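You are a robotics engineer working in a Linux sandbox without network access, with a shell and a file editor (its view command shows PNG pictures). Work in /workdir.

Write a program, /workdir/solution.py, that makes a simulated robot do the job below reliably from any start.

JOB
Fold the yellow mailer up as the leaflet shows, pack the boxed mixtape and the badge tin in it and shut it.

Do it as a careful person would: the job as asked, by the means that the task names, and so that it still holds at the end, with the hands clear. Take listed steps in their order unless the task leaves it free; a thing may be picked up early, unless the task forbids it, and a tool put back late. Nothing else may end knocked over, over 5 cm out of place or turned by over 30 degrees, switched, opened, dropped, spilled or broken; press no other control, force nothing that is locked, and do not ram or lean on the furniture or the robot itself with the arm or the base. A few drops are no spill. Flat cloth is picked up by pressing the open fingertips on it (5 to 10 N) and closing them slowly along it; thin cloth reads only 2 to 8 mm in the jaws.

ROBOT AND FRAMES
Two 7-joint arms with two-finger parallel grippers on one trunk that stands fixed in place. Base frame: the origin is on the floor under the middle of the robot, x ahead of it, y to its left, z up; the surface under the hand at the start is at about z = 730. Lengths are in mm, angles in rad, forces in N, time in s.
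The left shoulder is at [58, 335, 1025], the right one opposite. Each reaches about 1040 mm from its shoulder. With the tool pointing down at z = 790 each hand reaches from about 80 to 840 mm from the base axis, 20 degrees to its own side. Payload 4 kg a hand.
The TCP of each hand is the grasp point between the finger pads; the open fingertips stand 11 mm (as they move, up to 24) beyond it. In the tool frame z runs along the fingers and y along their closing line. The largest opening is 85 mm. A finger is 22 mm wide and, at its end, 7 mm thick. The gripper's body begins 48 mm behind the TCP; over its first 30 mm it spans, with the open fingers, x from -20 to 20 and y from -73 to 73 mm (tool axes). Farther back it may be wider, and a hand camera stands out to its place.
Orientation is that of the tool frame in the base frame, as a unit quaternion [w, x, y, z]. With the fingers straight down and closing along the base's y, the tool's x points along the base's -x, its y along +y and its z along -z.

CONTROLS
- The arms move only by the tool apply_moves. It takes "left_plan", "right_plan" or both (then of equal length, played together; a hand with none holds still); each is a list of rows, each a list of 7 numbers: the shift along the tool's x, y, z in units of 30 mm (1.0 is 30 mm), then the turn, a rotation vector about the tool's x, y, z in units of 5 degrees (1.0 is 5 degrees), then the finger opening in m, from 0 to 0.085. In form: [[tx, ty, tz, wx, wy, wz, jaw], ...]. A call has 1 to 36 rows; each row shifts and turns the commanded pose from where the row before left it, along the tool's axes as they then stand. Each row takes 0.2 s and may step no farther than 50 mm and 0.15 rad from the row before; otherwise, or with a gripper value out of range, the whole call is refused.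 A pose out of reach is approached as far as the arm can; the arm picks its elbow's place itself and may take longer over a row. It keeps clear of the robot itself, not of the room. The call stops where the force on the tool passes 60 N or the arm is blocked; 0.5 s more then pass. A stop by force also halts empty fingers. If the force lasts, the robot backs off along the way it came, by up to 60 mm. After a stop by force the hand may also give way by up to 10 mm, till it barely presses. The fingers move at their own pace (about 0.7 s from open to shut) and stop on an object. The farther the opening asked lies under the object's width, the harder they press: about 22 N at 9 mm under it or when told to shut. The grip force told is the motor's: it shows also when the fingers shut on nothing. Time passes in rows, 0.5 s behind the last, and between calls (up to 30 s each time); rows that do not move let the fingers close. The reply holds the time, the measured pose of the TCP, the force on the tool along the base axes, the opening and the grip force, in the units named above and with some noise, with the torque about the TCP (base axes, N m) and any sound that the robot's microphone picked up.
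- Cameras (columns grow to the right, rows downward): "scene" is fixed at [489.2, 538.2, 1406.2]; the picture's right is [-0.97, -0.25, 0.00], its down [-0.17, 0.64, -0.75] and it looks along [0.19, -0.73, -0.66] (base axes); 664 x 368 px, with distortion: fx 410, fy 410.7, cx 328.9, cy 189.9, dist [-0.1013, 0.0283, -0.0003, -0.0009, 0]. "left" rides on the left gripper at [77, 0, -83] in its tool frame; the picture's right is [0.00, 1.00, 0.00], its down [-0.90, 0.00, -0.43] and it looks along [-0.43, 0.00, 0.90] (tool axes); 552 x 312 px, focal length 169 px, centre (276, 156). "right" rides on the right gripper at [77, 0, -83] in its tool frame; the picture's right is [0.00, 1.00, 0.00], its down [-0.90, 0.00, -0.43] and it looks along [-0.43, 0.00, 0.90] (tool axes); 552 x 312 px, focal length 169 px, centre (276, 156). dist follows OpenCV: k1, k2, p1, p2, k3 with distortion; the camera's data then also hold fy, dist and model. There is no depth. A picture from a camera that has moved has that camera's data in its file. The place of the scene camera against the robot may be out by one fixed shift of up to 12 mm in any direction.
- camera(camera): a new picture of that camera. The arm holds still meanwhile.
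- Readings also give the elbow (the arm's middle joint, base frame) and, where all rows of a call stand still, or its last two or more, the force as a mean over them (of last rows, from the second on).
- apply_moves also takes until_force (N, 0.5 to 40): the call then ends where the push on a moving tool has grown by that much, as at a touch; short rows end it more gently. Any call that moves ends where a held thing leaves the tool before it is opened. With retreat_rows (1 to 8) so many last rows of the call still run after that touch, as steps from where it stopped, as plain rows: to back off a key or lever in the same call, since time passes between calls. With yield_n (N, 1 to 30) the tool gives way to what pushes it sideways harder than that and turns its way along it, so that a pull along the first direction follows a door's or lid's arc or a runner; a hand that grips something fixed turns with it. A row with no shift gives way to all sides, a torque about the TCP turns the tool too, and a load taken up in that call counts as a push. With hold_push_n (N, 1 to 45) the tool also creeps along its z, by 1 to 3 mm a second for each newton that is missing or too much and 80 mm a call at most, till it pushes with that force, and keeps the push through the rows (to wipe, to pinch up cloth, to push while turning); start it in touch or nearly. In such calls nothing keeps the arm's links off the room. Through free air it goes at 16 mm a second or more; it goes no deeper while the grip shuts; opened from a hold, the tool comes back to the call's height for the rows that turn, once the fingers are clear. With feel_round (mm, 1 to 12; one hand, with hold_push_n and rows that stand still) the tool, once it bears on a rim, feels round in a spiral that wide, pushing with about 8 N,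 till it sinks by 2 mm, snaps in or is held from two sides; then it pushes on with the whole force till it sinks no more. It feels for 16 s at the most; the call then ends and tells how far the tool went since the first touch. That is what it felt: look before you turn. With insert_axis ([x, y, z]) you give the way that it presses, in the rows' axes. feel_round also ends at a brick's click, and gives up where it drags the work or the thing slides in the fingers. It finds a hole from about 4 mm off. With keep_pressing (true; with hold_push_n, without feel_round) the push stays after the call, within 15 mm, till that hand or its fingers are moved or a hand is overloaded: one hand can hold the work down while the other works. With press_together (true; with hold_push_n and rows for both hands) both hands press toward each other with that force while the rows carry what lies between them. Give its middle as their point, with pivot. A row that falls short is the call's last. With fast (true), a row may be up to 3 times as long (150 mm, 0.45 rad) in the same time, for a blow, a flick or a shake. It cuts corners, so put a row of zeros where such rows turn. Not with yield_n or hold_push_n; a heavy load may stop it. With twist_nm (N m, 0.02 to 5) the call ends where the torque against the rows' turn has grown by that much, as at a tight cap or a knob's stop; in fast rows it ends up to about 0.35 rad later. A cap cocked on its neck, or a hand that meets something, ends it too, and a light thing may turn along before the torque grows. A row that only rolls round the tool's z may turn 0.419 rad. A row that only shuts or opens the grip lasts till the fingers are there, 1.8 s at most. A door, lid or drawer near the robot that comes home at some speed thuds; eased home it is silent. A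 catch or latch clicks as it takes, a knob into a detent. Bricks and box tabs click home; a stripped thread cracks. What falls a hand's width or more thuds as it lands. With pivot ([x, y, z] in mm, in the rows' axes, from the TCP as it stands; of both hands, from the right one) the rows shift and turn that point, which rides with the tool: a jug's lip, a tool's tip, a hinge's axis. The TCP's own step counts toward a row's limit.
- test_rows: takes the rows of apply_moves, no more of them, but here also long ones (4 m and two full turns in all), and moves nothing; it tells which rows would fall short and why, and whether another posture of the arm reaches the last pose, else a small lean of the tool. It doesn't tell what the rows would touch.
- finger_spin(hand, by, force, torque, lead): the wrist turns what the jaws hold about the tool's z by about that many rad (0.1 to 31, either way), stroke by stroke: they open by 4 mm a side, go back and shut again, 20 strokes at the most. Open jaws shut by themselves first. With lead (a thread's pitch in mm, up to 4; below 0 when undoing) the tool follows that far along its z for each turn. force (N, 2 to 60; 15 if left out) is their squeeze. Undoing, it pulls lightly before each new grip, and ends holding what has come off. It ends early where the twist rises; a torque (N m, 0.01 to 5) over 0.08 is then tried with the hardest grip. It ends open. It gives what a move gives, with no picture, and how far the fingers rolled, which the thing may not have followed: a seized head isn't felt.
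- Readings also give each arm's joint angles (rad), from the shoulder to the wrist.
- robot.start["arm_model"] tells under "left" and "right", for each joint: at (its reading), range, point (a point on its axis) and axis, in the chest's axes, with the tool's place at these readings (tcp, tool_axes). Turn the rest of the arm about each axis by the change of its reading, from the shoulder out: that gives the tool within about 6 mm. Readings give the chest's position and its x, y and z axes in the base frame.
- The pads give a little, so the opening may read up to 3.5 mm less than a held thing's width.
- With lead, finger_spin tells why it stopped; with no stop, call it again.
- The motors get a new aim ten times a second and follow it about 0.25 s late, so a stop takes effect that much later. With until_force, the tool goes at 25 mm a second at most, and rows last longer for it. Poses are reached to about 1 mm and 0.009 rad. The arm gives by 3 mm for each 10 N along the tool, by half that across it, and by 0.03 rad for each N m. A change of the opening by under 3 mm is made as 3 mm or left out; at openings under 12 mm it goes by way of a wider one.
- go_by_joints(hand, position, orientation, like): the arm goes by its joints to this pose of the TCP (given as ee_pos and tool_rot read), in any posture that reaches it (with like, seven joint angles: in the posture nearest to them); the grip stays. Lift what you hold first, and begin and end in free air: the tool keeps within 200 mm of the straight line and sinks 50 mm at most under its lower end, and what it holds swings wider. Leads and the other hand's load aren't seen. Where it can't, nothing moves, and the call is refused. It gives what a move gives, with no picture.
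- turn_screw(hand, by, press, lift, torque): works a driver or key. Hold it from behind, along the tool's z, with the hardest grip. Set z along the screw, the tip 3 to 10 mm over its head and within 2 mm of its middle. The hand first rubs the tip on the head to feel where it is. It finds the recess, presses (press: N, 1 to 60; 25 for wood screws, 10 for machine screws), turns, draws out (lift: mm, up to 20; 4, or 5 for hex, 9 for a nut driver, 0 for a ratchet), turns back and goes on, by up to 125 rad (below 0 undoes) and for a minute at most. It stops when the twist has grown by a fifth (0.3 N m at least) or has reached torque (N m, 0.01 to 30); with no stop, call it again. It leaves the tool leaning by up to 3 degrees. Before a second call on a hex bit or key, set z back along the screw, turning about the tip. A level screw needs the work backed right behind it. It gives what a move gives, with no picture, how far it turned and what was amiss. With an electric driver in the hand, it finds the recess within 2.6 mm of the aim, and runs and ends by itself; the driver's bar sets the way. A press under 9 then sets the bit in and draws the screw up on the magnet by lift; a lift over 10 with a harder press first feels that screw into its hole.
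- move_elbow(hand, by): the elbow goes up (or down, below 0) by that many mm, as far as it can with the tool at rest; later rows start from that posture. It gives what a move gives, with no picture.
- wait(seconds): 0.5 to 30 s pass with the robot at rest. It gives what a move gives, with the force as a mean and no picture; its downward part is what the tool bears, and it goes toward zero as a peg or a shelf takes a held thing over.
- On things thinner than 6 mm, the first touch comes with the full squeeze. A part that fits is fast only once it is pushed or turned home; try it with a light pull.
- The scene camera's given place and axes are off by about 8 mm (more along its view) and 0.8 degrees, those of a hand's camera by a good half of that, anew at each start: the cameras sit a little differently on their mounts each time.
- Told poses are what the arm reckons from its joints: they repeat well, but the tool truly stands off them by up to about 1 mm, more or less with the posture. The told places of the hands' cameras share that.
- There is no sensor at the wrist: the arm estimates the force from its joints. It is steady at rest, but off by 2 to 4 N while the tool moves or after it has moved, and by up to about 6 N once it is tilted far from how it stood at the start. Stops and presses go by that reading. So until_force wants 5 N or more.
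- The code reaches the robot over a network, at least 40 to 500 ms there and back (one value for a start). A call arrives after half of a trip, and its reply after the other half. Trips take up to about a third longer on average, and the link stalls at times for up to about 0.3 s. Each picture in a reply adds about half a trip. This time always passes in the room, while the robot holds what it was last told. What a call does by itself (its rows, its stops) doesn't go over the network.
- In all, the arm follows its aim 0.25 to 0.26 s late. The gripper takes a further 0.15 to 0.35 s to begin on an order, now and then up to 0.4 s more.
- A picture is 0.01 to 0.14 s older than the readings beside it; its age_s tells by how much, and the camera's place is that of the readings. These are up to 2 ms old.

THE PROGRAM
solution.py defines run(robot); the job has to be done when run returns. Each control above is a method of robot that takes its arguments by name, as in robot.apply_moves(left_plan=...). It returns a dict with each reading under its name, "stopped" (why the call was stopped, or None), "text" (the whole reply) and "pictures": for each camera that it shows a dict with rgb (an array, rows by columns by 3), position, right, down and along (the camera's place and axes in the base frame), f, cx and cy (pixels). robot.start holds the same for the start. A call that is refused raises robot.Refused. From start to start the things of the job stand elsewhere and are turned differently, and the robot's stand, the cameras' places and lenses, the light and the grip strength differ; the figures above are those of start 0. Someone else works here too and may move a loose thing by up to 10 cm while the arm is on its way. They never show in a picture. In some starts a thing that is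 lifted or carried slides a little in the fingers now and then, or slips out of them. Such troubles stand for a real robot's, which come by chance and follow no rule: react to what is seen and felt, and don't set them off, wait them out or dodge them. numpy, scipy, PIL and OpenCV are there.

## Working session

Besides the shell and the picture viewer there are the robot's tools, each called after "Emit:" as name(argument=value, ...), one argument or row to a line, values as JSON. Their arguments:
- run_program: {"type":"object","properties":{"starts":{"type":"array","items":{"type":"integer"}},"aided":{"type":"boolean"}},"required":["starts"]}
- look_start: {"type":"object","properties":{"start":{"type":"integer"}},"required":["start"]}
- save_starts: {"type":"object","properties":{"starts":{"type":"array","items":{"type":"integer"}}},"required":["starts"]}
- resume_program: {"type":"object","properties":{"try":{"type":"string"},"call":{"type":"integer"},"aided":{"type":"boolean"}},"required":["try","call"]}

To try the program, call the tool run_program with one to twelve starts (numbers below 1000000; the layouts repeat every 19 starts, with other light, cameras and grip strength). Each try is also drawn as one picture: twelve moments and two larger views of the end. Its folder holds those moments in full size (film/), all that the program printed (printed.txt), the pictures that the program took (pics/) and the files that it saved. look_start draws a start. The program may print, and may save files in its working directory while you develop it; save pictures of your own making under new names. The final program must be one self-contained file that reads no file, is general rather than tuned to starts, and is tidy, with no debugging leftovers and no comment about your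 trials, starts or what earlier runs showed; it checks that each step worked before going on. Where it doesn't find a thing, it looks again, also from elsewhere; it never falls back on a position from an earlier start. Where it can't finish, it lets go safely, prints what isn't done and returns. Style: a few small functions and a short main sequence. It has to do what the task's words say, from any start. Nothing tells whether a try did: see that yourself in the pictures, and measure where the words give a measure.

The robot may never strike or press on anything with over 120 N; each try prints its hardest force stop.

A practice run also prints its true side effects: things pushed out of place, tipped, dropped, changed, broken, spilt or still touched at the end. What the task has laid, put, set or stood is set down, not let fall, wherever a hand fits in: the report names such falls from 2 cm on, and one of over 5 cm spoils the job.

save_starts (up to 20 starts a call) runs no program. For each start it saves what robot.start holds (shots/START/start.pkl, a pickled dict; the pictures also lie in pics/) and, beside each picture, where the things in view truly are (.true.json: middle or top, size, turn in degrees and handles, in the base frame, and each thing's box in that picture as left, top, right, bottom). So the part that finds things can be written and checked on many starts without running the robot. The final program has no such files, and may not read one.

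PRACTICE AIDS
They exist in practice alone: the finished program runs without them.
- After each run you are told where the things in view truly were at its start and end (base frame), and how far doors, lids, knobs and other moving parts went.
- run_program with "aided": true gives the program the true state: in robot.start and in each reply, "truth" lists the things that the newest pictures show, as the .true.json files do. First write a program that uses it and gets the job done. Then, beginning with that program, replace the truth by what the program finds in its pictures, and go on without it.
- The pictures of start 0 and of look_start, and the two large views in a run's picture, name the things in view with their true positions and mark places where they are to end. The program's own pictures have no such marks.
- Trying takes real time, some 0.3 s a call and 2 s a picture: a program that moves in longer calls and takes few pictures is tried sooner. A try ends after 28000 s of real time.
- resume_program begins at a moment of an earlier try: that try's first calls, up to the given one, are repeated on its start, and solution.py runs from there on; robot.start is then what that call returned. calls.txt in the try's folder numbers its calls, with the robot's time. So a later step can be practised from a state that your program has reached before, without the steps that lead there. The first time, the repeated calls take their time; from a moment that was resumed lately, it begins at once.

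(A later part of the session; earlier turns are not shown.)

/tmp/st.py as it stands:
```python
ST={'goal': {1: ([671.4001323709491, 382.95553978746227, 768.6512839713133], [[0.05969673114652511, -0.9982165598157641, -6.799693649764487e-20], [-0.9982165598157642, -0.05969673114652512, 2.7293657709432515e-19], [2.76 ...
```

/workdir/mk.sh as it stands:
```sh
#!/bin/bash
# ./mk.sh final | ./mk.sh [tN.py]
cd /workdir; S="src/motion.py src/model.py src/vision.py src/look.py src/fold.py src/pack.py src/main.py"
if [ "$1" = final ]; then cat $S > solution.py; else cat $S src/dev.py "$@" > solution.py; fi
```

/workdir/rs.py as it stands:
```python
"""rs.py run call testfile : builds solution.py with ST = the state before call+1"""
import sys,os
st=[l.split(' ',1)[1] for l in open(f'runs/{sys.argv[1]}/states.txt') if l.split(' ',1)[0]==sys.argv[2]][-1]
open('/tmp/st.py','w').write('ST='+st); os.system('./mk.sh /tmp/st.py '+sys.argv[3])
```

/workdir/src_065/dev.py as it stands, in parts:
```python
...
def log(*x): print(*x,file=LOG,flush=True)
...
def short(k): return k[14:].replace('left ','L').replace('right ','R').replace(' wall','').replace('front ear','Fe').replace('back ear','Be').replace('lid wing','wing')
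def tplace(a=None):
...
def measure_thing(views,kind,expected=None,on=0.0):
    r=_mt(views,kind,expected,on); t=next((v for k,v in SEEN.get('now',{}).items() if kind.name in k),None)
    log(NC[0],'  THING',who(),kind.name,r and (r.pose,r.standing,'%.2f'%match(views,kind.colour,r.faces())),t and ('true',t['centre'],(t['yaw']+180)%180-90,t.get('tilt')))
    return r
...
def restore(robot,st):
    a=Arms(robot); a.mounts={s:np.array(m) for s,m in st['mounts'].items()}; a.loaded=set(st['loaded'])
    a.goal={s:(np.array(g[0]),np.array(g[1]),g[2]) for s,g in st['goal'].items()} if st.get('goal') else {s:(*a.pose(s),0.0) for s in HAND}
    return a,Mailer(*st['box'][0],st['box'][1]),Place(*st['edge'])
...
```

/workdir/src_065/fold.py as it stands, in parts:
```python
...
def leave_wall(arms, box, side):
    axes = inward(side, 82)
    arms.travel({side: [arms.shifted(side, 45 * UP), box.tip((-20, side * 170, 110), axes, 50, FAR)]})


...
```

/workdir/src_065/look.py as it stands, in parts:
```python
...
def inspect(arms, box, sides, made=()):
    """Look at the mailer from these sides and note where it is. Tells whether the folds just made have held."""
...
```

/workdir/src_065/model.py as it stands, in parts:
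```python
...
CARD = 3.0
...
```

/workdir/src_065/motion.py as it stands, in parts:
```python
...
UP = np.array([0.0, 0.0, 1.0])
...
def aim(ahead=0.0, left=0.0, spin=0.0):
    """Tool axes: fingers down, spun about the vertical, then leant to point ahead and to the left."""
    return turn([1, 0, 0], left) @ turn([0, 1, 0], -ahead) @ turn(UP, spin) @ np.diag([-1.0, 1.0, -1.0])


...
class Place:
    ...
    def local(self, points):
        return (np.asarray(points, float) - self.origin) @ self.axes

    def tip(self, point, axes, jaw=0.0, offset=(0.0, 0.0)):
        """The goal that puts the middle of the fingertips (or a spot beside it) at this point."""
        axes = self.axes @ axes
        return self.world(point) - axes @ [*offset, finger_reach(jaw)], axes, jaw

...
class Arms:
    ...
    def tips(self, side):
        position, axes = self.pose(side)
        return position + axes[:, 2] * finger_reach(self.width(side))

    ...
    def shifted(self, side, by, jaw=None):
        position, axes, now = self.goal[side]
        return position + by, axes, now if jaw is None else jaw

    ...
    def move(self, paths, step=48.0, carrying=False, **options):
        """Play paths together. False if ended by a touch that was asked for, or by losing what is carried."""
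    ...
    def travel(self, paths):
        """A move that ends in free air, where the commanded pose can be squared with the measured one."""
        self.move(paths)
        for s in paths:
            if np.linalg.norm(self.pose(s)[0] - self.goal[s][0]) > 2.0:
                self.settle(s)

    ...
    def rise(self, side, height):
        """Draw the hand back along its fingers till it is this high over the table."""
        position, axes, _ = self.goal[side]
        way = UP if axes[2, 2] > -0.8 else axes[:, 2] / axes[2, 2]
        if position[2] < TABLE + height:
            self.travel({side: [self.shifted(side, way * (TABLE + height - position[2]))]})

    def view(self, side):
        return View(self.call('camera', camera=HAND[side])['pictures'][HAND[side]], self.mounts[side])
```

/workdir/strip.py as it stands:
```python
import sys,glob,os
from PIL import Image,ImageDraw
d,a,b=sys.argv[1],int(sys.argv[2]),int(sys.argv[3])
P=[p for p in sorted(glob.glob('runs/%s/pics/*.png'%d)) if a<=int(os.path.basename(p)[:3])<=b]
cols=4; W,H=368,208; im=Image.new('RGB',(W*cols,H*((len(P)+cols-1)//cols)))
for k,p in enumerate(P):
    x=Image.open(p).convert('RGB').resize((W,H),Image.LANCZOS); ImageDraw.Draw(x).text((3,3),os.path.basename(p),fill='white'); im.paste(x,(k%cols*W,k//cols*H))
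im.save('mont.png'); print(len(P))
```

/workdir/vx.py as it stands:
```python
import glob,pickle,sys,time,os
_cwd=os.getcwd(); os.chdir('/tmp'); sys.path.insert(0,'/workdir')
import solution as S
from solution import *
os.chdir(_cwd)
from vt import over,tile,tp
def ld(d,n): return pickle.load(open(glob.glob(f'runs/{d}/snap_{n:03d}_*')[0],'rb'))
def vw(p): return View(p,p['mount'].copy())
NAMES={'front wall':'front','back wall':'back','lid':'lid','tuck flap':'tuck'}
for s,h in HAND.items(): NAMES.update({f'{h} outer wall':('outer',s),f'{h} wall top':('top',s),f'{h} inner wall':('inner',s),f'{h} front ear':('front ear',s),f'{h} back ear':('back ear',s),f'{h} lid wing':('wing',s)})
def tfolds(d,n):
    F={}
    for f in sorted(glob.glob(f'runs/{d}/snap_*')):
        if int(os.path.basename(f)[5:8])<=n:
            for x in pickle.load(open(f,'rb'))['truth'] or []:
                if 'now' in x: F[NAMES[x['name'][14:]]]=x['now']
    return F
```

```bash
cd /workdir && cat runs/066_start220/log.txt | cut -c1-400; python strip.py 066_start220 0 999
```

```text
1    TP start tips [109.2 384.9  20.3] ('tape', array([109.4, 387.1,  23. ]), -88.0, 180) [558.3   0.8  -0.1]
{'name': 'boxed mixtape', 'centre': [671.0, 386.0, 753.0], 'size': [109.0, 69.0, 17.0], 'yaw': -88.0, 'tilt': 180, 'foot_top_z': [744.0, 761.0]}
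2 263s run<_run_code l z25 w69.7 F[ 4  0 -1] r z62 w50.5 F[ 0  8 36]  
3    TP 0 tips [112.6 300.2  25.5] ('tape', array([112.2, 302.1,  28. ]), -92.0, 171) [558.3   0.8  -0.1]
4 265s run<_run_code l z25 w69.7 F[ 1 -1 -2] r z62 w50.5 F[ 0  8 36]  
5    TP 1 tips [  2.8 300.6  25.2] ('tape', array([  2.2, 303.1,  28. ]), -92.0, 171) [558.2   0.8   0. ]
6 266s run<_run_code l z74 w69.7 F[ 0  2 -2] r z62 w50.5 F[ 1  8 36]  
7    TP 2 tips [ -4.6 230.6  74.2] ('tape', array([ -5.2, 232. ,  77. ]), -92.0, 171) [558.2   1.    0. ]
8 268s run<_run_code l z74 w69.7 F[-1  1 -1] r z62 w50.5 F[ 1  8 36]  
9    TP 3 tips [ -4.9 169.6  73.6] ('tape', array([ -5.6, 172. ,  76. ]), -92.0, 171) [558.   1.   0.]
10 269s run<_run_code l z77 w69.7 F[ 0 13  5] r z62 w51.3 F[ 0  6 35]  
11    TP 4 tips [ -1.5 138.9  77.2] ('tape', array([ -2.4, 141. ,  80. ]), -90.0, 170) [560.    0.   -1.1]
12 271s run<_run_code l z73 w69.7 F[ 1  2 -1] r z62 w51.6 F[ 1  6 36]  
13    TP 5 tips [-4.6 80.  73.3] ('tape', array([-4.8, 82. , 76. ]), -92.0, 171) [566.   -3.   -4.4]
14 272s run<_run_code l z73 w69.7 F[ 0 -1  0] r z62 w51.6 F[ 1  6 36]  
15    TP 6 tips [-4.7 27.7 72.8] ('tape', array([-5.3, 30. , 75. ]), -92.0, 171) [566.1  -3.   -4.4]
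16 273s run<_run_code l z54 w69.7 F[3 0 2] r z62 w51.6 F[ 1  5 36]  
17    TP 7 tips [-0.  28.5 53.8] ('tape', array([-0.4, 31. , 56. ]), -92.0, 171) [566.   -3.   -4.3]
9
```

View /workdir/mont.png

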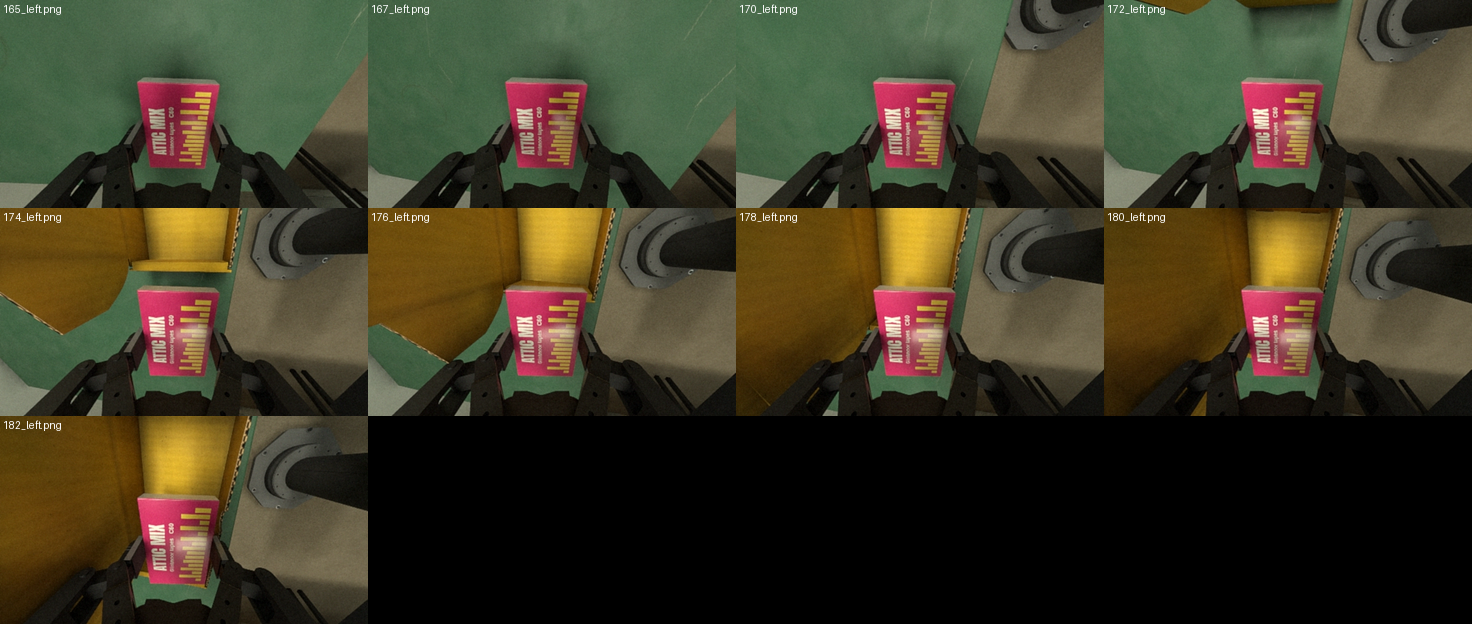

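```bash
cd /workdir && for f in runs/0{48,49,50,51,52,53,54,55,58,59,60,61,62,63,64,65}_*/log.txt; do [ -f $f ] && grep -H "BOX inspect<packed" $f | sed -e 's/runs.//' -e 's/.log.txt//' -e 's/BOX inspect<packed//' -e 's/\[[^]]*\] moved//' -e 's/m0.*//' -e 's/m1.*//' -e 's/  */ /g' | tr '\n' ' '; echo; done | grep . 
```

```text
048_start12:125 [-0.2 0.1 0.2]  048_start12:170 [ 0.2 -0.5 -0. ]  
048_start18:132 [-0.3 0.5 0.1]  048_start18:170 [-1.3 0.1 -0.1]  
048_start2:124 [-3.2 2. 1.5]  048_start2:162 [-0.5 -0.8 -0.1]  
048_start3:125 None None None {'lid': -4, 'RBe': 98, 'RFe': 98} 048_start3:127 [-1.9 1.6 1.1]  048_start3:157 [-1.6 -0.9 -0.1]  
051_start10:131 [-0.7 0.5 0.3]  051_start10:168 [-0.2 -0.8 -0.1]  
051_start18:133 [ 0.2 -0.2 0.2]  051_start18:171 [-0.1 -0.6 -0. ]  
051_start3:131 [-2. 0.8 0.7]  051_start3:176 [-0. -1.1 -0. ]  
051_start5:130 [-0.1 1.1 0.1]  051_start5:168 [ 0.1 -0.4 -0.1]  
051_start6:132 [-0.1 0.4 0.3]  051_start6:170 [ 0.4 -0.9 0.1]  
051_start8:149 [-0.7 0.7 0.5]  051_start8:176 [-0.2 0.1 -0.3]  
053_start0:133 [-0.1 0.4 0. ]  053_start0:160 [-0.3 -0.2 -0. ]  
053_start1:131 [-0.9 0.9 0.2]  053_start1:158 [-0.4 -0.8 0.1]  
053_start11:131 [-1. 1.3 0.4]  053_start11:158 [ 0. -0.4 0.1]  
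053_start13:137 [-0.1 0.8 0.5]  053_start13:164 [-0.1 -0. -0.1]  
053_start2:131 [-1.7 2.6 0.6]  053_start2:169 [ 0.2 -0.4 0. ]  
053_start4:131 [-0.4 1.5 0.4]  053_start4:158 [ 0.1 -0.3 -0. ]  
053_start7:131 [-1.6 0.1 0.6]  053_start7:164 [-0.3 -0.4 -0.2]  
053_start9:131 [-0. 0.7 0.1]  053_start9:165 [ 0. -0.3 -0.1]  
055_start102:131 [-0.5 0.4 0.2]  055_start102:158 [ 0.1 0. -0. ]  
055_start105:131 [-0.1 0.5 0.2]  055_start105:169 [-0.3 -0.4 -0.1]  
055_start107:131 [-0.6 0.1 0.2]  055_start107:169 [ 0. -0.7 -0. ]  
055_start108:131 [ 0.3 0.4 -0. ]  055_start108:158 [-0.2 -0.5 0. ]  
055_start109:132 [-0.5 0.4 0.4]  055_start109:159 [-0.1 -0.1 -0.1]  
055_start110:131 [-0.3 0.3 0.3]  055_start110:169 [-0.1 -0.3 -0.1]  
055_start111:140 [-0.2 0.7 0.3]  055_start111:167 [ 0.2 -0.3 -0.2]  
055_start112:131 [-0.8 1. 0.3]  055_start112:158 [-0.2 -0.5 -0. ]  
058_start222:133 [-0.3 0.6 0.1]  058_start222:160 [ 0.1 -0.9 0.1]  
065_start220:140 [13.6 -7. -7.1]  065_start220:167 [0.6 0. 0. ]  
065_start222:134 [-0.6 0.5 0.2]  065_start222:159 [ 0.2 -0.1 -0.1]  065_start222:179 [ 0.2 -0.7 0.1]  
065_start301:139 [-0.9 0.5 0.3]  065_start301:166 [ 0.3 -0.7 -0.1]  
065_start302:134 [-0.5 -0.1 0.2]  065_start302:154 [-0.3 -0.1 0.3]  065_start302:181 [ 0.2 0.1 -0.2]  
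065_start303:136 [-0.6 0.6 0.3]  065_start303:174 [ 0.1 -0.4 -0.2]  
065_start304:136 [-0.6 0.4 0.2]  065_start304:163 [-0.5 0.2 -0. ]  
065_start305:134 [-1. 0.5 0.6]  065_start305:161 [-0.6 -0.3 0. ]  
065_start306:136 [-0.5 0.4 0.2]  065_start306:174 [-0.2 -0.4 -0.1]  
065_start307:134 [-0.7 0.2 0.4]  065_start307:161 [ 0.1 -0.6 0.1]  
065_start308:134 [ 3.6 -1.6 -2.1]  065_start308:161 [ 0.3 -0.4 -0.1]  
065_start309:136 [-0.5 0.4 0.1]  065_start309:174 [-0.5 -0.4 0. ]  
065_start310:135 [ 0.3 0.8 -0.1]  065_start310:173 [-0.3 -0.6 -0.1]  
```

```bash
cd /workdir && cat runs/065_start308/film.png >/dev/null; python strip.py 065_start308 150 172; cat pkd.py
```

```text
8
from vx import *
for d in sorted(sum([glob.glob('runs/'+a+'*') for a in sys.argv[1:]],[])):
    out=[]
    for f in sorted(glob.glob(d+'/snap_*packed*')):
        p=pickle.load(open(f,'rb')); b=Place(*tp(p)); out.append(' '.join('%s %s'%(x['name'][6:],b.local(x['centre']).round(1)) for x in p['truth'] if x['name'] in('boxed mixtape','badge tin')))
    print(d[5:],' | '.join(out))
```

View /workdir/mont.png

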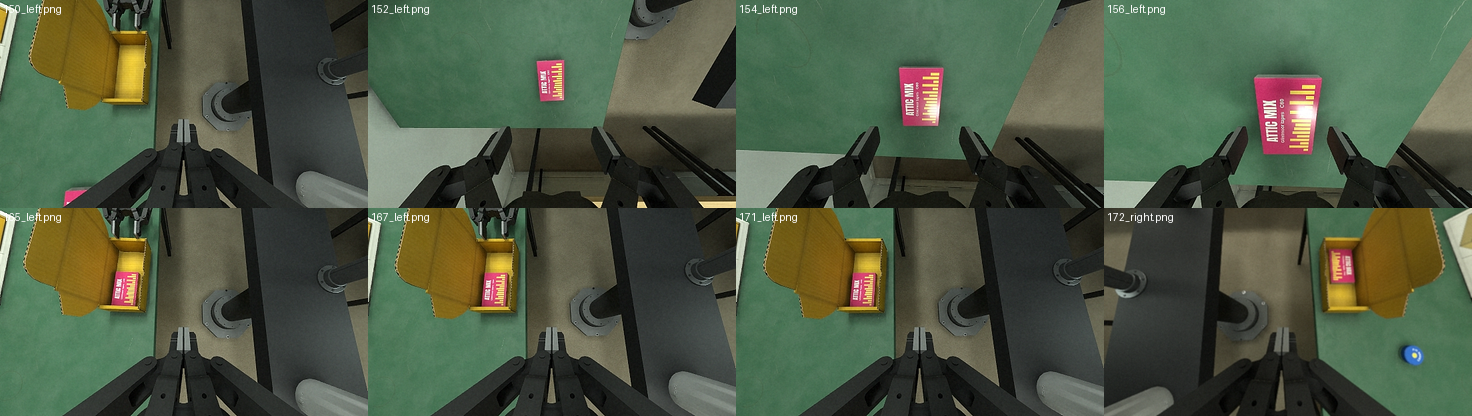

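```bash
cd /workdir && python pkd.py 065; grep -h "BOX" runs/065_start308/log.txt | tail -22 | cut -c1-220; grep -h "BOX" runs/065_start220/log.txt | sed -n 8,20p | cut -c1-220
```

```text
065_start220 mixtape [-8.1 35.9 11. ] tin [ 174.3 -365.7   10. ] | mixtape [-8.1 35.9 11. ] tin [ 174.3 -365.7   10. ] | mixtape [-8.1 36.5 11. ] tin [  3.7 -54.7  13. ] | mixtape [-8.1 36.5 11. ] tin [  3.7 -54.7  13. ]
065_start222 mixtape [ 2.8 28.7 11. ] tin [ 187.  -263.5   10. ] | mixtape [ 2.8 28.7 11. ] tin [ 187.  -263.5   10. ] | mixtape [ 3.8 28.  11. ] tin [ 109.2 -301.1   10. ] | mixtape [ 3.8 28.  11. ] tin [ 109.2 -301.1   10. ] | mixtape [ 3.8 28.  11. ] tin [ 109.2 -301.1   10. ] | mixtape [ 3.8 28.5 11. ] tin [  2.4 -54.5  13. ] | mixtape [ 3.8 28.5 11. ] tin [  2.4 -54.5  13. ]
065_start301 mixtape [ 3.9 28.9 11. ] tin [ 196.1 -339.2   10. ] | mixtape [ 3.9 28.9 11. ] tin [ 196.1 -339.2   10. ] | mixtape [ 4.8 28.2 11. ] tin [  4.6 -55.8  13. ] | mixtape [ 4.8 28.2 11. ] tin [  4.6 -55.8  13. ]
065_start302 mixtape [130.9 384.7   8. ] tin [  85.7 -361.2   10. ] | mixtape [130.9 384.7   8. ] tin [  85.7 -361.2   10. ] | mixtape [130.9 384.7   8. ] tin [  85.7 -361.2   10. ] | mixtape [ 3.  26.7 11. ] tin [  83.3 -362.1   10. ] | mixtape [ 3.  26.7 11. ] tin [  83.3 -362.1   10. ] | mixtape [ 3.5 27.3 11. ] tin [  3.  -52.7  13. ] | mixtape [ 3.5 27.3 11. ] tin [  3.  -52.7  13. ]
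065_start303 mixtape [ 3.  28.7 11. ] tin [ 262.  -287.8   10. ] | mixtape [ 3.  28.7 11. ] tin [ 262.  -287.8   10. ] | mixtape [ 2.5 28.  11. ] tin [  5.3 -54.   13. ] | mixtape [ 2.5 28.  11. ] tin [  5.3 -54.   13. ]
065_start304 mixtape [ 3.8 28.7 11. ] tin [ 159.7 -309.3   10. ] | mixtape [ 3.8 28.7 11. ] tin [ 159.7 -309.3   10. ] | mixtape [ 3.8 28.8 11. ] tin [  2.6 -55.2  13. ] | mixtape [ 3.8 28.8 11. ] tin [  2.6 -55.2  13. ]
065_start305 mixtape [ 3.9 28.9 11. ] tin [  94.3 -258.6   10. ] | mixtape [ 3.9 28.9 11. ] tin [  94.3 -258.6   10. ] | mixtape [ 3.8 29.  11. ] tin [  2.3 -55.   13. ] | mixtape [ 3.8 29.  11. ] tin [  2.3 -55.   13. ]
065_start306 mixtape [ 2.8 28.7 11. ] tin [ 205.1 -423.6   10. ] | mixtape [ 2.8 28.7 11. ] tin [ 205.1 -423.6   10. ] | mixtape [ 3.2 28.8 11. ] tin [  3.4 -56.2  13. ] | mixtape [ 3.2 28.8 11. ] tin [  2.4 -56.2  13. ]
065_start307 mixtape [ 4.3 28.2 11. ] tin [ 189.8 -340.1   10. ] | mixtape [ 4.3 28.2 11. ] tin [ 189.8 -340.1   10. ] | mixtape [ 3.8 28.  11. ] tin [  2.6 -55.   13. ] | mixtape [ 3.8 28.  11. ] tin [  2.6 -55.   13. ]
065_start308 mixtape [ 7.3 38.2 11. ] tin [ 179.4 -221.9   10. ] | mixtape [ 6.3 38.2 11. ] tin [ 179.4 -221.9   10. ] | mixtape [ 7.3 38.3 11. ] tin [  2.7 -55.9  13. ] | mixtape [ 7.3 38.3 11. ] tin [  2.7 -55.9  13. ]
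065_start309 mixtape [ 3.5 28.7 11. ] tin [ 213.  -296.3   10. ] | mixtape [ 3.5 28.7 11. ] tin [ 213.  -296.3   10. ] | mixtape [ 3.5 29.  11. ] tin [  3.2 -55.   13. ] | mixtape [ 3.5 29.  11. ] tin [  3.2 -55.   13. ]
065_start310 mixtape [ 4.7 29.2 11. ] tin [ 131.1 -222.6   10. ] | mixtape [ 4.7 29.2 11. ] tin [ 131.1 -222.6   10. ] | mixtape [ 4.2 28.6 11. ] tin [  2.6 -53.4  13. ] | mixtape [ 4.2 28.8 11. ] tin [  2.4 -53.2  13. ]
66   BOX inspect<straighten_walls [514.8  -6.1  -0.5] moved [ 0.2  0.1 -0.3] m0.989 err [ 1.1 -0.1 -0.4]  {'back': 87, 'front': 90, 'Lwing': -4}
79   BOX inspect<fold_side_wall [514.7  -6.   -0.3] moved [-0.1  0.1  0.2] m0.988 err [0.4 0.3 0.1]  {'Rinner': 87}
85   BOX inspect<fold_tray [514.3  -6.4  -0.5] moved [-0.4 -0.4 -0.2] m0.997 err [-0.1 -1.4 -0.3]  {'Router': 89, 'Rwall top': 92}
91   BOX inspect<fold_ears [515.3  -4.9  -0.7] moved [ 1.   1.5 -0.2] m0.993 err [-0.4 -1.   0.3]  {'LBe': 90, 'LFe': 94}
104   BOX inspect<fold_side_wall [516.6  -3.9  -0.9] moved [ 1.3  1.  -0.2] m0.980 err [-0.  -1.2 -0.1]  {'Linner': 87, 'Lwall top': 92}
108   BOX inspect<fold_tray [515.6  -2.7  -1.3] moved [-1.   1.2 -0.3] m0.971 err [ 0.   0.3 -0.4]  {'LFe': 89, 'Lwing': -1, 'Louter': 89}
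115   BOX inspect<slide_tray [558.5  -1.   -0.2] moved [ 1.1 -1.  -0.2] m0.972 err [-1.4  0.  -0.2]  
120   BOX inspect<pack [558.4  -1.7  -0.2] moved [-0.  -0.7  0. ] m0.975 err [-1.  -0.8 -0.4]  
134   BOX inspect<packed [562.   -3.3  -2.3] moved [ 3.6 -1.6 -2.1] m0.974 err [-1.4 -0.3 -0.3]  
140   BOX inspect<pack [562.   -2.8  -2.3] moved [-0.1  0.5  0. ] m0.968 err [-1.4  0.2 -0.4]  
145   BOX inspect<pack [562.1  -2.7  -2. ] moved [0.1 0.1 0.4] m0.963 err [-1.2  0.4  0.1]  
161   BOX inspect<packed [562.4  -3.   -2.1] moved [ 0.3 -0.4 -0.1] m0.997 err [-1. -0.  0.]  
167   BOX inspect<pack [562.5  -3.   -2.4] moved [ 0.1  0.1 -0.4] m0.998 err [-0.6  0.  -0.2]  
176   BOX inspect<fold_tuck [562.9  -3.1  -2.6] moved [ 0.4 -0.1 -0.1] m0.955 err [-1.2  0.1 -0.4]  {'tuck flap': 70}
185   BOX inspect<fold_wing [565.1  -4.   -1.5] moved [ 2.3 -0.9  1.1] m0.951 err [-1.5  0.1 -0.1]  {'Lwing': 90}
194   BOX inspect<fold_wing [566.5  -4.4  -3.2] moved [ 1.4 -0.4 -1.7] m0.945 err [-1.5 -0.4  0.1]  {'Rwing': 92}
199   BOX inspect<shut_lid [567.   -4.7  -3.3] moved [ 0.4 -0.3 -0.1] m0.949 err [-1.  -0.7  0. ]  {'back': 90}
208   BOX inspect<shut_lid [566.3  -4.3  -3.2] moved [-0.7  0.4  0. ] m0.996 err [-2.1 -0.4 -0.1]  {'tuck flap': 100}
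213   BOX inspect<shut_lid [567.5  -3.8  -3.4] moved [ 1.2  0.5 -0.2] m0.994 err [-1.4  0.2 -0.2]  {'lid': 77}
221   BOX inspect<shut_lid [566.8  -4.2  -3.3] moved [-0.8 -0.4  0.1] m0.996 err [-2.3 -0.2 -0. ]  
226   BOX inspect<shut_lid [567.4  -4.7  -3.3] moved [ 0.6 -0.5 -0. ] m0.995 err [-1.6 -0.7 -0.1]  
234   BOX inspect<shut_lid [567.2  -3.6  -3.3] moved [-0.2  1.1 -0. ] m0.996 err [-1.9 -0.1 -0.1]  
85   BOX inspect<fold_tray [519.2  -5.2  -0.9] moved [ 1.3  0.7 -0. ] m0.996 err [ 1.4 -0.6 -0.3]  {'Router': 89, 'Rwall top': 93}
91   BOX inspect<fold_ears [520.4  -5.2  -1.1] moved [ 1.2 -0.1 -0.2] m0.997 err [ 1.  -1.2 -0.2]  {'LBe': 91, 'LFe': 91}
96   BOX inspect<draw_flap_out [516.9  -3.9   1.5] moved [-3.5  1.3  2.6] m0.996 err [ 0.7 -1.1 -0.2]  
108   BOX inspect<fold_side_wall [518.4  -3.2   1.5] moved [1.5 0.7 0. ] m0.986 err [ 1.  -1.6  0. ]  {'Linner': 87, 'Louter': 89, 'Lwall top': 92}
112   BOX inspect<fold_tray [517.1  -2.9   1.3] moved [-1.3  0.3 -0.2] m0.980 err [ 0.5 -0.5 -0.1]  {'Lwing': 0}
119   BOX inspect<slide_tray [557.7  -0.   -0.4] moved [ 0.4 -0.  -0.3] m0.980 err [-0.7 -0.7 -0.2]  
124   BOX inspect<pack [558.1  -0.   -0.5] moved [ 0.4 -0.  -0.1] m0.982 err [-0.3 -0.6 -0.3]  {'back': 89}
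140   BOX inspect<packed [571.7  -7.1  -7.7] moved [13.6 -7.  -7.1] m0.961 err [-0.4 -1.4  0.3]  
146   BOX inspect<pack [572.1  -5.5  -7.8] moved [ 0.4  1.5 -0.1] m0.964 err [-0.9 -0.5  0. ]  {'Lwing': 13}
151   BOX inspect<pack [571.6  -5.9  -7.6] moved [-0.5 -0.4  0.1] m0.966 err [-1.4 -0.9  0.2]  
167   BOX inspect<packed [572.3  -5.9  -7.6] moved [0.6 0.  0. ] m0.996 err [-0.7 -0.6  0.4]  
173   BOX inspect<pack [572.3  -6.   -7.8] moved [ 0.1 -0.1 -0.2] m0.997 err [-0.7 -0.7  0.1]  
182   BOX inspect<fold_tuck [573.2  -7.   -7.9] moved [ 0.9 -1.  -0.1] m0.955 err [-0.8 -1.  -0.1]  {'tuck flap': 70}
```

```bash
cd /workdir && cat > t20.py <<'EOF'

def tp(a,box,tag,s=1):
    a.view(s); T=SEEN['now']; t=next((v for k,v in T.items() if ('mixtape' if s>0 else 'tin') in k),None)
    b=tplace() if 'yellow mailer' in T else box
    log(NC[0],'   TP',tag,'tips',b.local(a.tips(s)),t and ('thing',b.local(t['centre']),t['yaw']+90-b.yaw,t.get('tilt')),b.pose,{short(k):round(v['now']) for k,v in sorted(T.items()) if 'now' in v and short(k) in('lid','back','front','Lwing','Rwing','tuck flap')})
def run(robot):
    arms,box,edge=restore(robot,ST)
    side=1; kind=Mixtape
    inspect(arms,box,[1])
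    def over(x,y,z,lean,jaw,yaw=0): return box.tip((x,y,z),aim(ahead=lean,spin=90+yaw),jaw)
    arms.travel({1:[over(-30,28,150,13,76),over(-20,28,115,13,76)]})
    thing=measure_thing([arms.view(1)],kind,None,CARD)
    x,y,_=box.local(thing.origin); log('seen',x,y,thing.yaw-box.yaw)
    arms.travel({1:[over(-20,28,115,13,0)]*3+[over(x-8,y,70,13,0),over(x,y,30,13,0)]})
    arms.move({1:[over(x,y,10,13,0)]},step=5,until_force=5)
    arms.move({1:[over(x,y,17,13,0),over(0,28,17,13,0)]},step=10)
    arms.travel({1:[over(-8,28,70,13,0),over(-20,28,115,13,76),over(-20,28,115,13,76)]})
    thing=measure_thing([arms.view(1)],kind,None,CARD)
    x,y,_=box.local(thing.origin); log('seen',x,y,thing.yaw-box.yaw); tp(arms,box,'dragged')
    if MODE:
        L=MODE
        arms.travel({1:[over(x-6,y,70,9,75),over(x-2,y,40,L,75)]})
        tp(arms,box,'above')
        for z in (28,22,16,10):
            arms.move({1:[over(x,y,z,L,75)]},step=5,until_force=15); tp(arms,box,z)
        arms.move({1:[arms.shifted(1,0,0)]*5}); tp(arms,box,'shut')
        arms.move({1:[arms.shifted(1,12*UP)]},step=5,carrying=True); tp(arms,box,'lifted')
        arms.move({1:[arms.shifted(1,-10*UP)]},step=5,carrying=True,until_force=8); tp(arms,box,'down')
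        arms.move({1:[arms.shifted(1,0,75)]*4}); arms.rise(1,130)
    inspect(arms,box,[1]); tp(arms,box,'end')
    leave_wall(arms,box,-1)
MODE=0
EOF
python rs.py 065_start308 132 t20.py
```

```text
(no output)
```

Emit:
resume_program(
  try="runs/065_start308",
  call=132,
  aided=true,
)

```text
start 308: the program ran to its end; ended at 305 s after 14 calls; force stops 0; side effects: order tape was dropped, not set down; boxed mixtape was let fall 5 cm into its place; picture: runs/067_start308/film.png
truly, at the start (base frame, mm): yellow mailer middle [619.0, -1.0, 731.0], turned -93.0 degrees; boxed mixtape middle [876.0, 204.0, 764.0], turned -106.0 degrees; yellow mailer inside top [623.0, -1.0, 733.0], turned -93.0 degrees; badge tin middle [735.0, -231.0, 740.0], turned -75.0 degrees; yellow mailer left front ear middle [549.0, 125.0, 731.0], turned to -0.0 degrees (shut 90.0, open 0.0); yellow mailer left inner wall middle [627.0, 182.0, 731.0], turned to 0.0 degrees (shut 90.0, open 0.0); yellow mailer left wall top middle [626.0, 155.0, 731.0], turned to 0.0 degrees (shut 90.0, open 0.0); yellow mailer left outer wall middle [624.0, 127.0, 731.0], turned to 0.0 degrees (shut 90.0, open 0.0); yellow mailer right front ear middle [538.0, -120.0, 731.0], turned to -0.0 degrees (shut 90.0, open 0.0); yellow mailer right inner wall middle [610.0, -184.0, 731.0], turned to 0.0 degrees (shut 90.0, open 0.0); yellow mailer front wall middle [542.0, 2.0, 731.0], turned to 0.0 degrees (shut 90.0, open 0.0); yellow mailer right wall top middle [612.0, -157.0, 731.0], turned to 0.0 degrees (shut 90.0, open 0.0); yellow mailer left back ear middle [700.0, 118.0, 731.0], turned to 0.0 degrees (shut 90.0, open 0.0); yellow mailer right outer wall middle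 [613.0, -129.0, 731.0], turned to 0.0 degrees (shut 90.0, open 0.0); yellow mailer right back ear middle [689.0, -127.0, 731.0], turned to 0.0 degrees (shut 90.0, open 0.0); yellow mailer back wall middle [696.0, -5.0, 731.0], turned to -0.0 degrees (shut 90.0, open 0.0)
truly, at the end (base frame, mm): yellow mailer middle [563.0, -3.0, 731.0], turned -92.0 degrees; boxed mixtape middle [561.0, 26.0, 741.0], turned -92.0 degrees; yellow mailer inside top [567.0, -3.0, 733.0], turned -92.0 degrees; badge tin middle [735.0, -231.0, 740.0], turned -75.0 degrees; yellow mailer right wall top middle [560.0, -103.0, 780.0], turned to 92.8 degrees (shut 90.0, open 0.0); yellow mailer right lid wing middle [612.0, -114.0, 833.0], turned to 1.9 degrees (shut 90.0, open 0.0); yellow mailer right outer wall middle [560.0, -106.0, 756.0], turned to 89.4 degrees (shut 90.0, open 0.0); yellow mailer right inner wall middle [560.0, -99.0, 756.0], turned to 86.4 degrees (shut 90.0, open 0.0); yellow mailer lid middle [616.0, -5.0, 831.0], turned to 0.4 degrees (shut 90.0, open 0.0); yellow mailer front wall middle [511.0, -1.0, 756.0], turned to 89.8 degrees (shut 90.0, open 0.0); yellow mailer tuck flap middle [616.0, -5.0, 903.0], turned to 0.3 degrees (shut 90.0, open 0.0); yellow mailer back wall middle [616.0, -5.0, 756.0], turned to 89.5 degrees (shut 90.0, open 0.0); yellow mailer left wall top middle [567.0, 97.0, 780.0], turned to 92.3 degrees (shut 90.0, open 0.0); yellow mailer left lid wing middle [620.0, 105.0, 833.0], turned to -1.0 degrees (shut 90.0, open 0.0); yellow mailer left outer wall middle [567.0, 101.0, 756.0], turned to 89.4 degrees (shut 90.0, open 0.0); yellow mailer left inner wall middle [566.0, 94.0, 756.0], turned to 86.8 degrees (shut 90.0, open 0.0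)
truly, parts that move: yellow mailer left front ear turns from 90 (shut) to 0 (open) degrees: -0 at the start, -67.5 to 168.7 on the way, 89.4 at the end; yellow mailer left inner wall turns from 90 (shut) to 0 (open) degrees: 0 at the start, 0 to 109.6 on the way, 86.8 at the end; yellow mailer left wall top turns from 90 (shut) to 0 (open) degrees: 0 at the start, 0 to 93.8 on the way, 92.3 at the end; yellow mailer left outer wall turns from 90 (shut) to 0 (open) degrees: 0 at the start, 0 to 90.6 on the way, 89.4 at the end; yellow mailer right front ear turns from 90 (shut) to 0 (open) degrees: -0 at the start, -67.5 to 163.1 on the way, 89.4 at the end; yellow mailer right inner wall turns from 90 (shut) to 0 (open) degrees: 0 at the start, 0 to 108.7 on the way, 86.4 at the end; yellow mailer front wall turns from 90 (shut) to 0 (open) degrees: 0 at the start, -0.8 to 157.5 on the way, 89.8 at the end; yellow mailer right wall top turns from 90 (shut) to 0 (open) degrees: 0 at the start, -0.1 to 94.1 on the way, 92.8 at the end
```

```bash
cd /workdir && cat runs/067_start308/log.txt | cut -c1-250; sed -i 's/^MODE=0/MODE=4/' t20.py; python rs.py 065_start308 132 t20.py
```

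```text
1 289s inspect<run l z205 w0.0 F[1 1 0] r z62 w50.5 F[ 0 -4 37]  
2   BOX inspect<run [561.8  -3.6  -2.3] moved [ 3.4 -1.8 -2.1] m0.975 err [-1.6 -0.6 -0.3]  {'back': 90, 'front': 90, 'Linner': 87, 'Lwall top': 92, 'RBe': 90, 'RFe': 90, 'Rinner': 86, 'Router': 90, 'Rwall top': 94}
3 292s run<_run_code l z115 w76.6 F[1 1 1] r z62 w50.5 F[ 0 -4 37]  
4   THING run<_run_code mixtape (array([573.6,  34.2,  -2.1]), False, '1.00') ('true', [571.0, 35.0, 741.0], -2.0, 180)
seen 10.201911472151147 38.16311740585423 0.2078812347078749
5 296s run<_run_code l z30 w0.0 F[1 1 0] r z62 w50.5 F[ 1 -4 36]  
6 297s run<_run_code l z20 w0.0 F[0 1 0] r z62 w50.5 F[ 2 -3 36] stopped in row 4 (left hand): the force on the tool changed by as much as was asked; the commanded pose now lies on the row's line, as far along as the tool got 
7 298s run<_run_code l z21 w0.0 F[3 3 6] r z62 w50.5 F[ 1 -4 37]  
8 300s run<_run_code l z113 w67.7 F[1 1 1] r z62 w50.5 F[ 0 -4 37]  
9   THING run<_run_code mixtape (array([562.6,  25.3,  -2. ]), False, '1.00') ('true', [561.0, 26.0, 741.0], -2.0, 180)
seen -0.43857274675736957 28.850427883628555 0.2701358735038948
10    TP dragged tips [-21.   27.3 112.8] ('thing', array([-3.2, 28.8, 11. ]), np.float64(-0.10315708042552885), 180) [563.3  -2.9  -1.9] {'front': 90, 'Lwing': -1, 'lid': 0, 'Rwing': 2, 'tuck flap': 0}
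11 302s inspect<run l z205 w0.0 F[0 2 0] r z62 w50.5 F[ 0 -3 38]  
12   BOX inspect<run [561.3  -4.1  -1.9] moved [-0.5 -0.5  0.4] m0.979 err [-2.1 -1.1  0.1]  
13    TP end tips [-160.5  160.2  205.5] ('thing', array([-3.4, 28.9, 11. ]), np.float64(-0.010054875949650377), 180) [563.4  -3.   -2. ] {'back': 90, 'front': 90, 'lid': 0, 'Rwing': 2, 'tuck flap': 0}
14 304s leave_wall<run l z205 w0.0 F[0 1 0] r z103 w50.5 F[ 0 -1 -2]  
```

Emit:
resume_program(
  try="runs/065_start308",
  call=132,
  aided=true,
)

```text
start 308: the program ran to its end; ended at 324 s after 32 calls; force stops 0; side effects: order tape was dropped, not set down; boxed mixtape was let fall 5 cm into its place; picture: runs/068_start308/film.png
truly, at the start (base frame, mm): yellow mailer middle [619.0, -1.0, 731.0], turned -93.0 degrees; boxed mixtape middle [876.0, 204.0, 764.0], turned -106.0 degrees; yellow mailer inside top [623.0, -1.0, 733.0], turned -93.0 degrees; badge tin middle [735.0, -231.0, 740.0], turned -75.0 degrees; yellow mailer left front ear middle [549.0, 125.0, 731.0], turned to -0.0 degrees (shut 90.0, open 0.0); yellow mailer left inner wall middle [627.0, 182.0, 731.0], turned to 0.0 degrees (shut 90.0, open 0.0); yellow mailer left wall top middle [626.0, 155.0, 731.0], turned to 0.0 degrees (shut 90.0, open 0.0); yellow mailer left outer wall middle [624.0, 127.0, 731.0], turned to 0.0 degrees (shut 90.0, open 0.0); yellow mailer right front ear middle [538.0, -120.0, 731.0], turned to -0.0 degrees (shut 90.0, open 0.0); yellow mailer right inner wall middle [610.0, -184.0, 731.0], turned to 0.0 degrees (shut 90.0, open 0.0); yellow mailer front wall middle [542.0, 2.0, 731.0], turned to 0.0 degrees (shut 90.0, open 0.0); yellow mailer right wall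 top middle [612.0, -157.0, 731.0], turned to 0.0 degrees (shut 90.0, open 0.0); yellow mailer left back ear middle [700.0, 118.0, 731.0], turned to 0.0 degrees (shut 90.0, open 0.0); yellow mailer right outer wall middle [613.0, -129.0, 731.0], turned to 0.0 degrees (shut 90.0, open 0.0); yellow mailer right back ear middle [689.0, -127.0, 731.0], turned to 0.0 degrees (shut 90.0, open 0.0); yellow mailer back wall middle [696.0, -5.0, 731.0], turned to -0.0 degrees (shut 90.0, open 0.0)
truly, at the end (base frame, mm): yellow mailer middle [562.0, -2.0, 731.0], turned -91.0 degrees; boxed mixtape middle [550.0, 26.0, 741.0], turned -93.0 degrees; yellow mailer inside top [566.0, -2.0, 733.0], turned -91.0 degrees; badge tin middle [735.0, -231.0, 740.0], turned -75.0 degrees; yellow mailer right wall top middle [560.0, -102.0, 780.0], turned to 93.5 degrees (shut 90.0, open 0.0); yellow mailer right lid wing middle [614.0, -113.0, 833.0], turned to 1.9 degrees (shut 90.0, open 0.0); yellow mailer right outer wall middle [559.0, -105.0, 756.0], turned to 89.4 degrees (shut 90.0, open 0.0); yellow mailer right inner wall middle [560.0, -98.0, 756.0], turned to 85.7 degrees (shut 90.0, open 0.0); yellow mailer lid middle [617.0, -3.0, 831.0], turned to -1.4 degrees (shut 90.0, open 0.0); yellow mailer front wall middle [509.0, -1.0, 756.0], turned to 89.4 degrees (shut 90.0, open 0.0); yellow mailer tuck flap middle [619.0, -3.0, 903.0], turned to 0.3 degrees (shut 90.0, open 0.0); yellow mailer back wall middle [615.0, -3.0, 756.0], turned to 89.4 degrees (shut 90.0, open 0.0); yellow mailer left wall top middle [564.0, 98.0, 781.0], turned to 90.5 degrees (shut 90.0, open 0.0); yellow mailer left lid wing middle [619.0, 106.0, 833.0], turned to -1.0 degrees (shut 90.0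, open 0.0); yellow mailer left outer wall middle [564.0, 102.0, 756.0], turned to 89.4 degrees (shut 90.0, open 0.0); yellow mailer left inner wall middle [564.0, 94.0, 756.0], turned to 88.7 degrees (shut 90.0, open 0.0)
truly, parts that move: yellow mailer left front ear turns from 90 (shut) to 0 (open) degrees: -0 at the start, -0 to 89.5 on the way, 89.4 at the end; yellow mailer left inner wall turns from 90 (shut) to 0 (open) degrees: 0 at the start, 0 to 88.7 on the way, 88.7 at the end; yellow mailer left wall top turns from 90 (shut) to 0 (open) degrees: 0 at the start, 0 to 92.3 on the way, 90.5 at the end; yellow mailer left outer wall turns from 90 (shut) to 0 (open) degrees: 0 at the start, 0 to 89.4 on the way, 89.4 at the end; yellow mailer right front ear turns from 90 (shut) to 0 (open) degrees: -0 at the start, -0 to 90.1 on the way, 90.1 at the end; yellow mailer right inner wall turns from 90 (shut) to 0 (open) degrees: 0 at the start, 0 to 86.3 on the way, 85.7 at the end; yellow mailer front wall turns from 90 (shut) to 0 (open) degrees: 0 at the start, 0 to 91.6 on the way, 89.4 at the end; yellow mailer right wall top turns from 90 (shut) to 0 (open) degrees: 0 at the start, 0 to 94.7 on the way, 93.5 at the end
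```

```bash
cd /workdir && cat runs/068_start308/log.txt | sed -e 's/np.float64//' -e 's/stopped in row/TOUCH/' | cut -c1-200 | tail -26; python strip.py 068_start308 0 999
```

```text
8 298s run<_run_code l z113 w69.3 F[2 1 2] r z62 w50.5 F[-1 -4 37]  
9   THING run<_run_code mixtape (array([559.2,  26.3,  -1.2]), False, '1.00') ('true', [558.0, 28.0, 741.0], -1.0, 180)
seen -3.4651460443257993 29.939387351242516 0.9736890086542913
10    TP dragged tips [-21.5  27.8 112.7] ('thing', array([-6.3, 30.7, 11. ]), (0.8968429195744712), 180) [563.3  -2.9  -1.9] {'front': 90, 'Lwing': -1, 'lid': 0, 'Rwing': 2, 'tuck flap': 0}
11 301s run<_run_code l z50 w78.9 F[-8  5 18] r z62 w50.5 F[ 0 -4 37]  
12    TP above tips [-10.   29.   49.5] ('thing', array([-6.5, 30.8, 11. ]), (0.995216655549084), 180) [563.4  -3.   -2. ] {'back': 88, 'front': 92, 'lid': -4, 'Rwing': 2}
13 303s run<_run_code l z46 w75.6 F[-1  2  6] r z62 w50.5 F[ 0 -4 36] TOUCH 4 (left hand): the force on the tool changed by as much as was asked; the commanded pose now lies on the row's line, as far 
14    TP 28 tips [-7.8 28.5 46.4] ('thing', array([-6.5, 30.8, 11. ]), (0.995216655549084), 180) [563.4  -3.   -2. ] {'back': 88, 'front': 91, 'Lwing': -1, 'lid': -4, 'Rwing': 2}
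15 305s run<_run_code l z46 w75.6 F[-2  2  6] r z62 w50.5 F[ 1 -4 36] TOUCH 4 (left hand): the force on the tool changed by as much as was asked; the commanded pose now lies on the row's line, as far 
16    TP 22 tips [-7.1 28.6 46.5] ('thing', array([-6.5, 30.8, 11. ]), (0.995216655549084), 180) [563.4  -3.   -2. ] {'back': 88, 'front': 91, 'Lwing': -1, 'lid': -4, 'Rwing': 2}
17 306s run<_run_code l z46 w75.2 F[1 1 2] r z62 w50.5 F[ 0 -4 36] TOUCH 4 (left hand): the force on the tool changed by as much as was asked; the commanded pose now lies on the row's line, as far alo
18    TP 16 tips [-7.  29.2 45.5] ('thing', array([-6.5, 30.8, 11. ]), (0.995216655549084), 180) [563.4  -3.   -2. ] {'back': 89, 'front': 90, 'Lwing': -1, 'lid': -1, 'Rwing': 2}
19 309s run<_run_code l z26 w74.2 F[3 1 3] r z62 w50.5 F[ 0 -3 36] TOUCH 8 (left hand): the force on the tool changed by as much as was asked; the commanded pose now lies on the row's line, as far alo
20    TP 10 tips [-2.5 28.3 26.4] ('thing', array([-5.7, 30.4, 11. ]), (0.6900091932532331), 180) [562.8  -2.6  -1.7] {'back': 86, 'front': 87, 'Lwing': -1, 'lid': -7, 'Rwing': 2}
21 312s run<_run_code l z20 w0.0 F[-3  1  9] r z62 w50.5 F[ 0 -3 36]  
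22    TP shut tips [-3.8 26.3 19.8] ('thing', array([16.5, 28.2, 11. ]), (-0.37409649105447107), 180) [562.7  -2.7  -1.6] {'back': 89, 'front': 89, 'Lwing': -1, 'lid': -2, 'Rwing': 2, 'tuck flap': 0}
23 314s run<_run_code l z28 w0.0 F[0 0 0] r z62 w50.5 F[ 0 -3 36]  
24    TP lifted tips [-1.4 28.6 28.4] ('thing', array([16.5, 28.2, 11. ]), (-0.37409649105447107), 180) [562.7  -2.7  -1.6] {'back': 89, 'front': 89, 'Lwing': -1, 'lid': -2, 'Rwing': 2, 'tuck flap': 0
25 315s run<_run_code l z20 w0.0 F[0 1 5] r z62 w50.5 F[ 1 -3 36]  
26    TP down tips [-1.8 28.4 19.9] ('thing', array([16.5, 28.2, 11. ]), (-0.37409649105447107), 180) [562.7  -2.7  -1.6] {'back': 89, 'front': 89, 'Lwing': -1, 'lid': -2, 'Rwing': 2, 'tuck flap': 0}
27 318s run<_run_code l z26 w71.9 F[ 2  0 -1] r z62 w50.5 F[ 0 -5 36]  
28 320s run<_run_code l z113 w74.9 F[0 1 1] r z62 w50.8 F[ 0 -2 35]  
29 322s inspect<run l z205 w0.0 F[0 1 0] r z62 w50.8 F[ 1 -2 35]  
30   BOX inspect<run [560.   -2.8  -1.5] moved [-1.5  0.9  0.8] m1.000 err [-1.6 -0.8 -0.2]  
31    TP end tips [-157.7  160.7  205.2] ('thing', array([-12.2,  27.7,  11. ]), (-1.704321820904933), 180) [561.6  -2.   -1.3] {'back': 89, 'front': 89, 'lid': -1, 'Rwing': 2, 'tuck flap': 0}
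32 324s leave_wall<run l z205 w0.0 F[-1  0  0] r z102 w50.5 F[ 2  1 -2]  
14
```

View /workdir/mont.png

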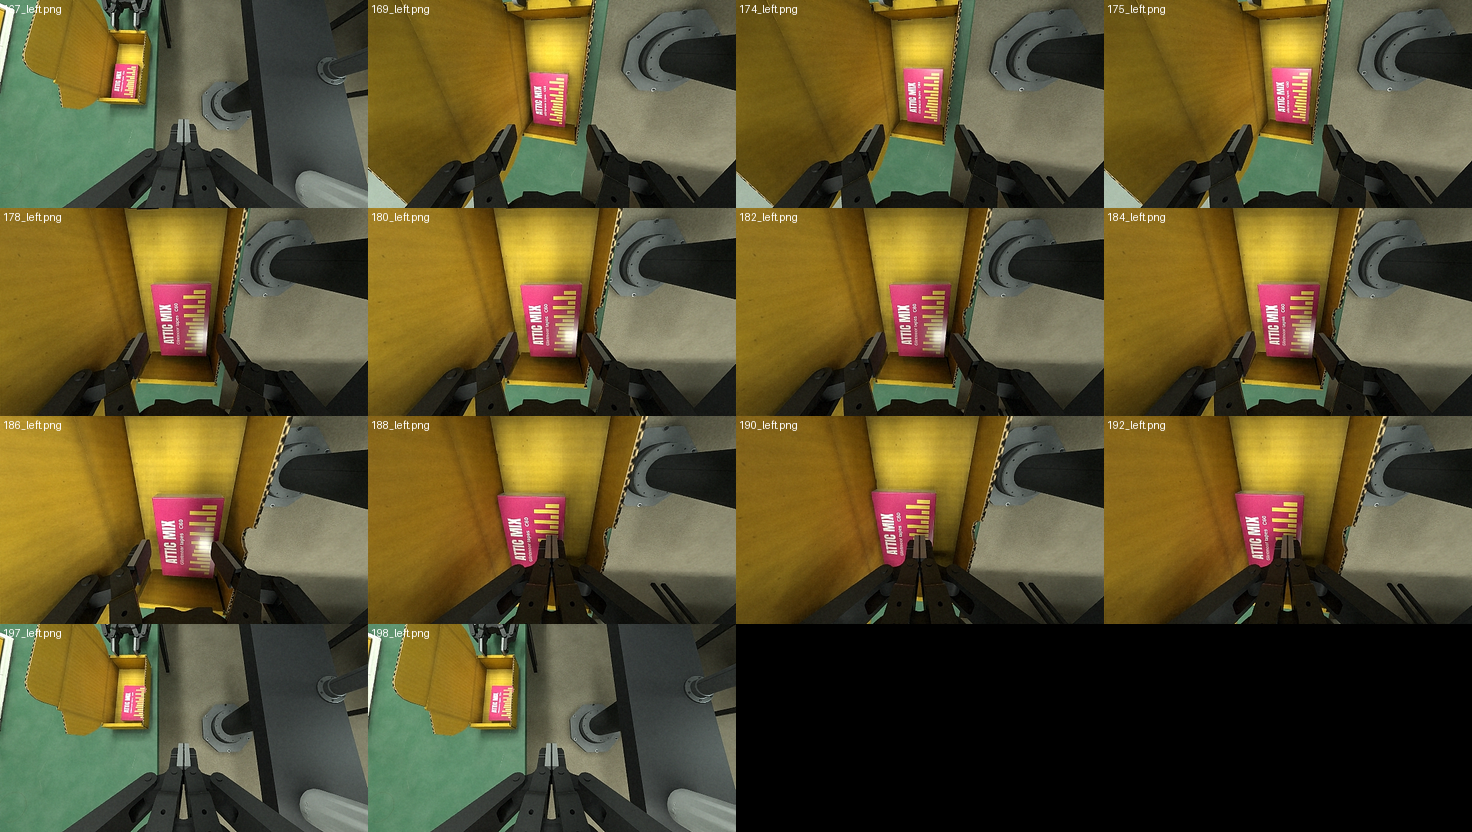

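```bash
cd /workdir && python - <<'EOF'
s=open('t20.py').read()
s=s.replace("over(0,28,17,13,0)]","over(5,28,17,13,0)]")
s=s.replace("arms.travel({1:[over(x-6,y,70,9,75),over(x-2,y,40,L,75)]})","x=3;arms.travel({1:[over(x-6,y,75,9,74),over(x,y,65,6,74),over(x,y,45,L,74)]})")
s=s.replace("for z in (28,22,16,10):","for z in (22,14,10):").replace('MODE=4','MODE=2').replace('L,75','L,74')
open('t20.py','w').write(s)
EOF
python rs.py 065_start308 132 t20.py
```

```text
(no output)
```

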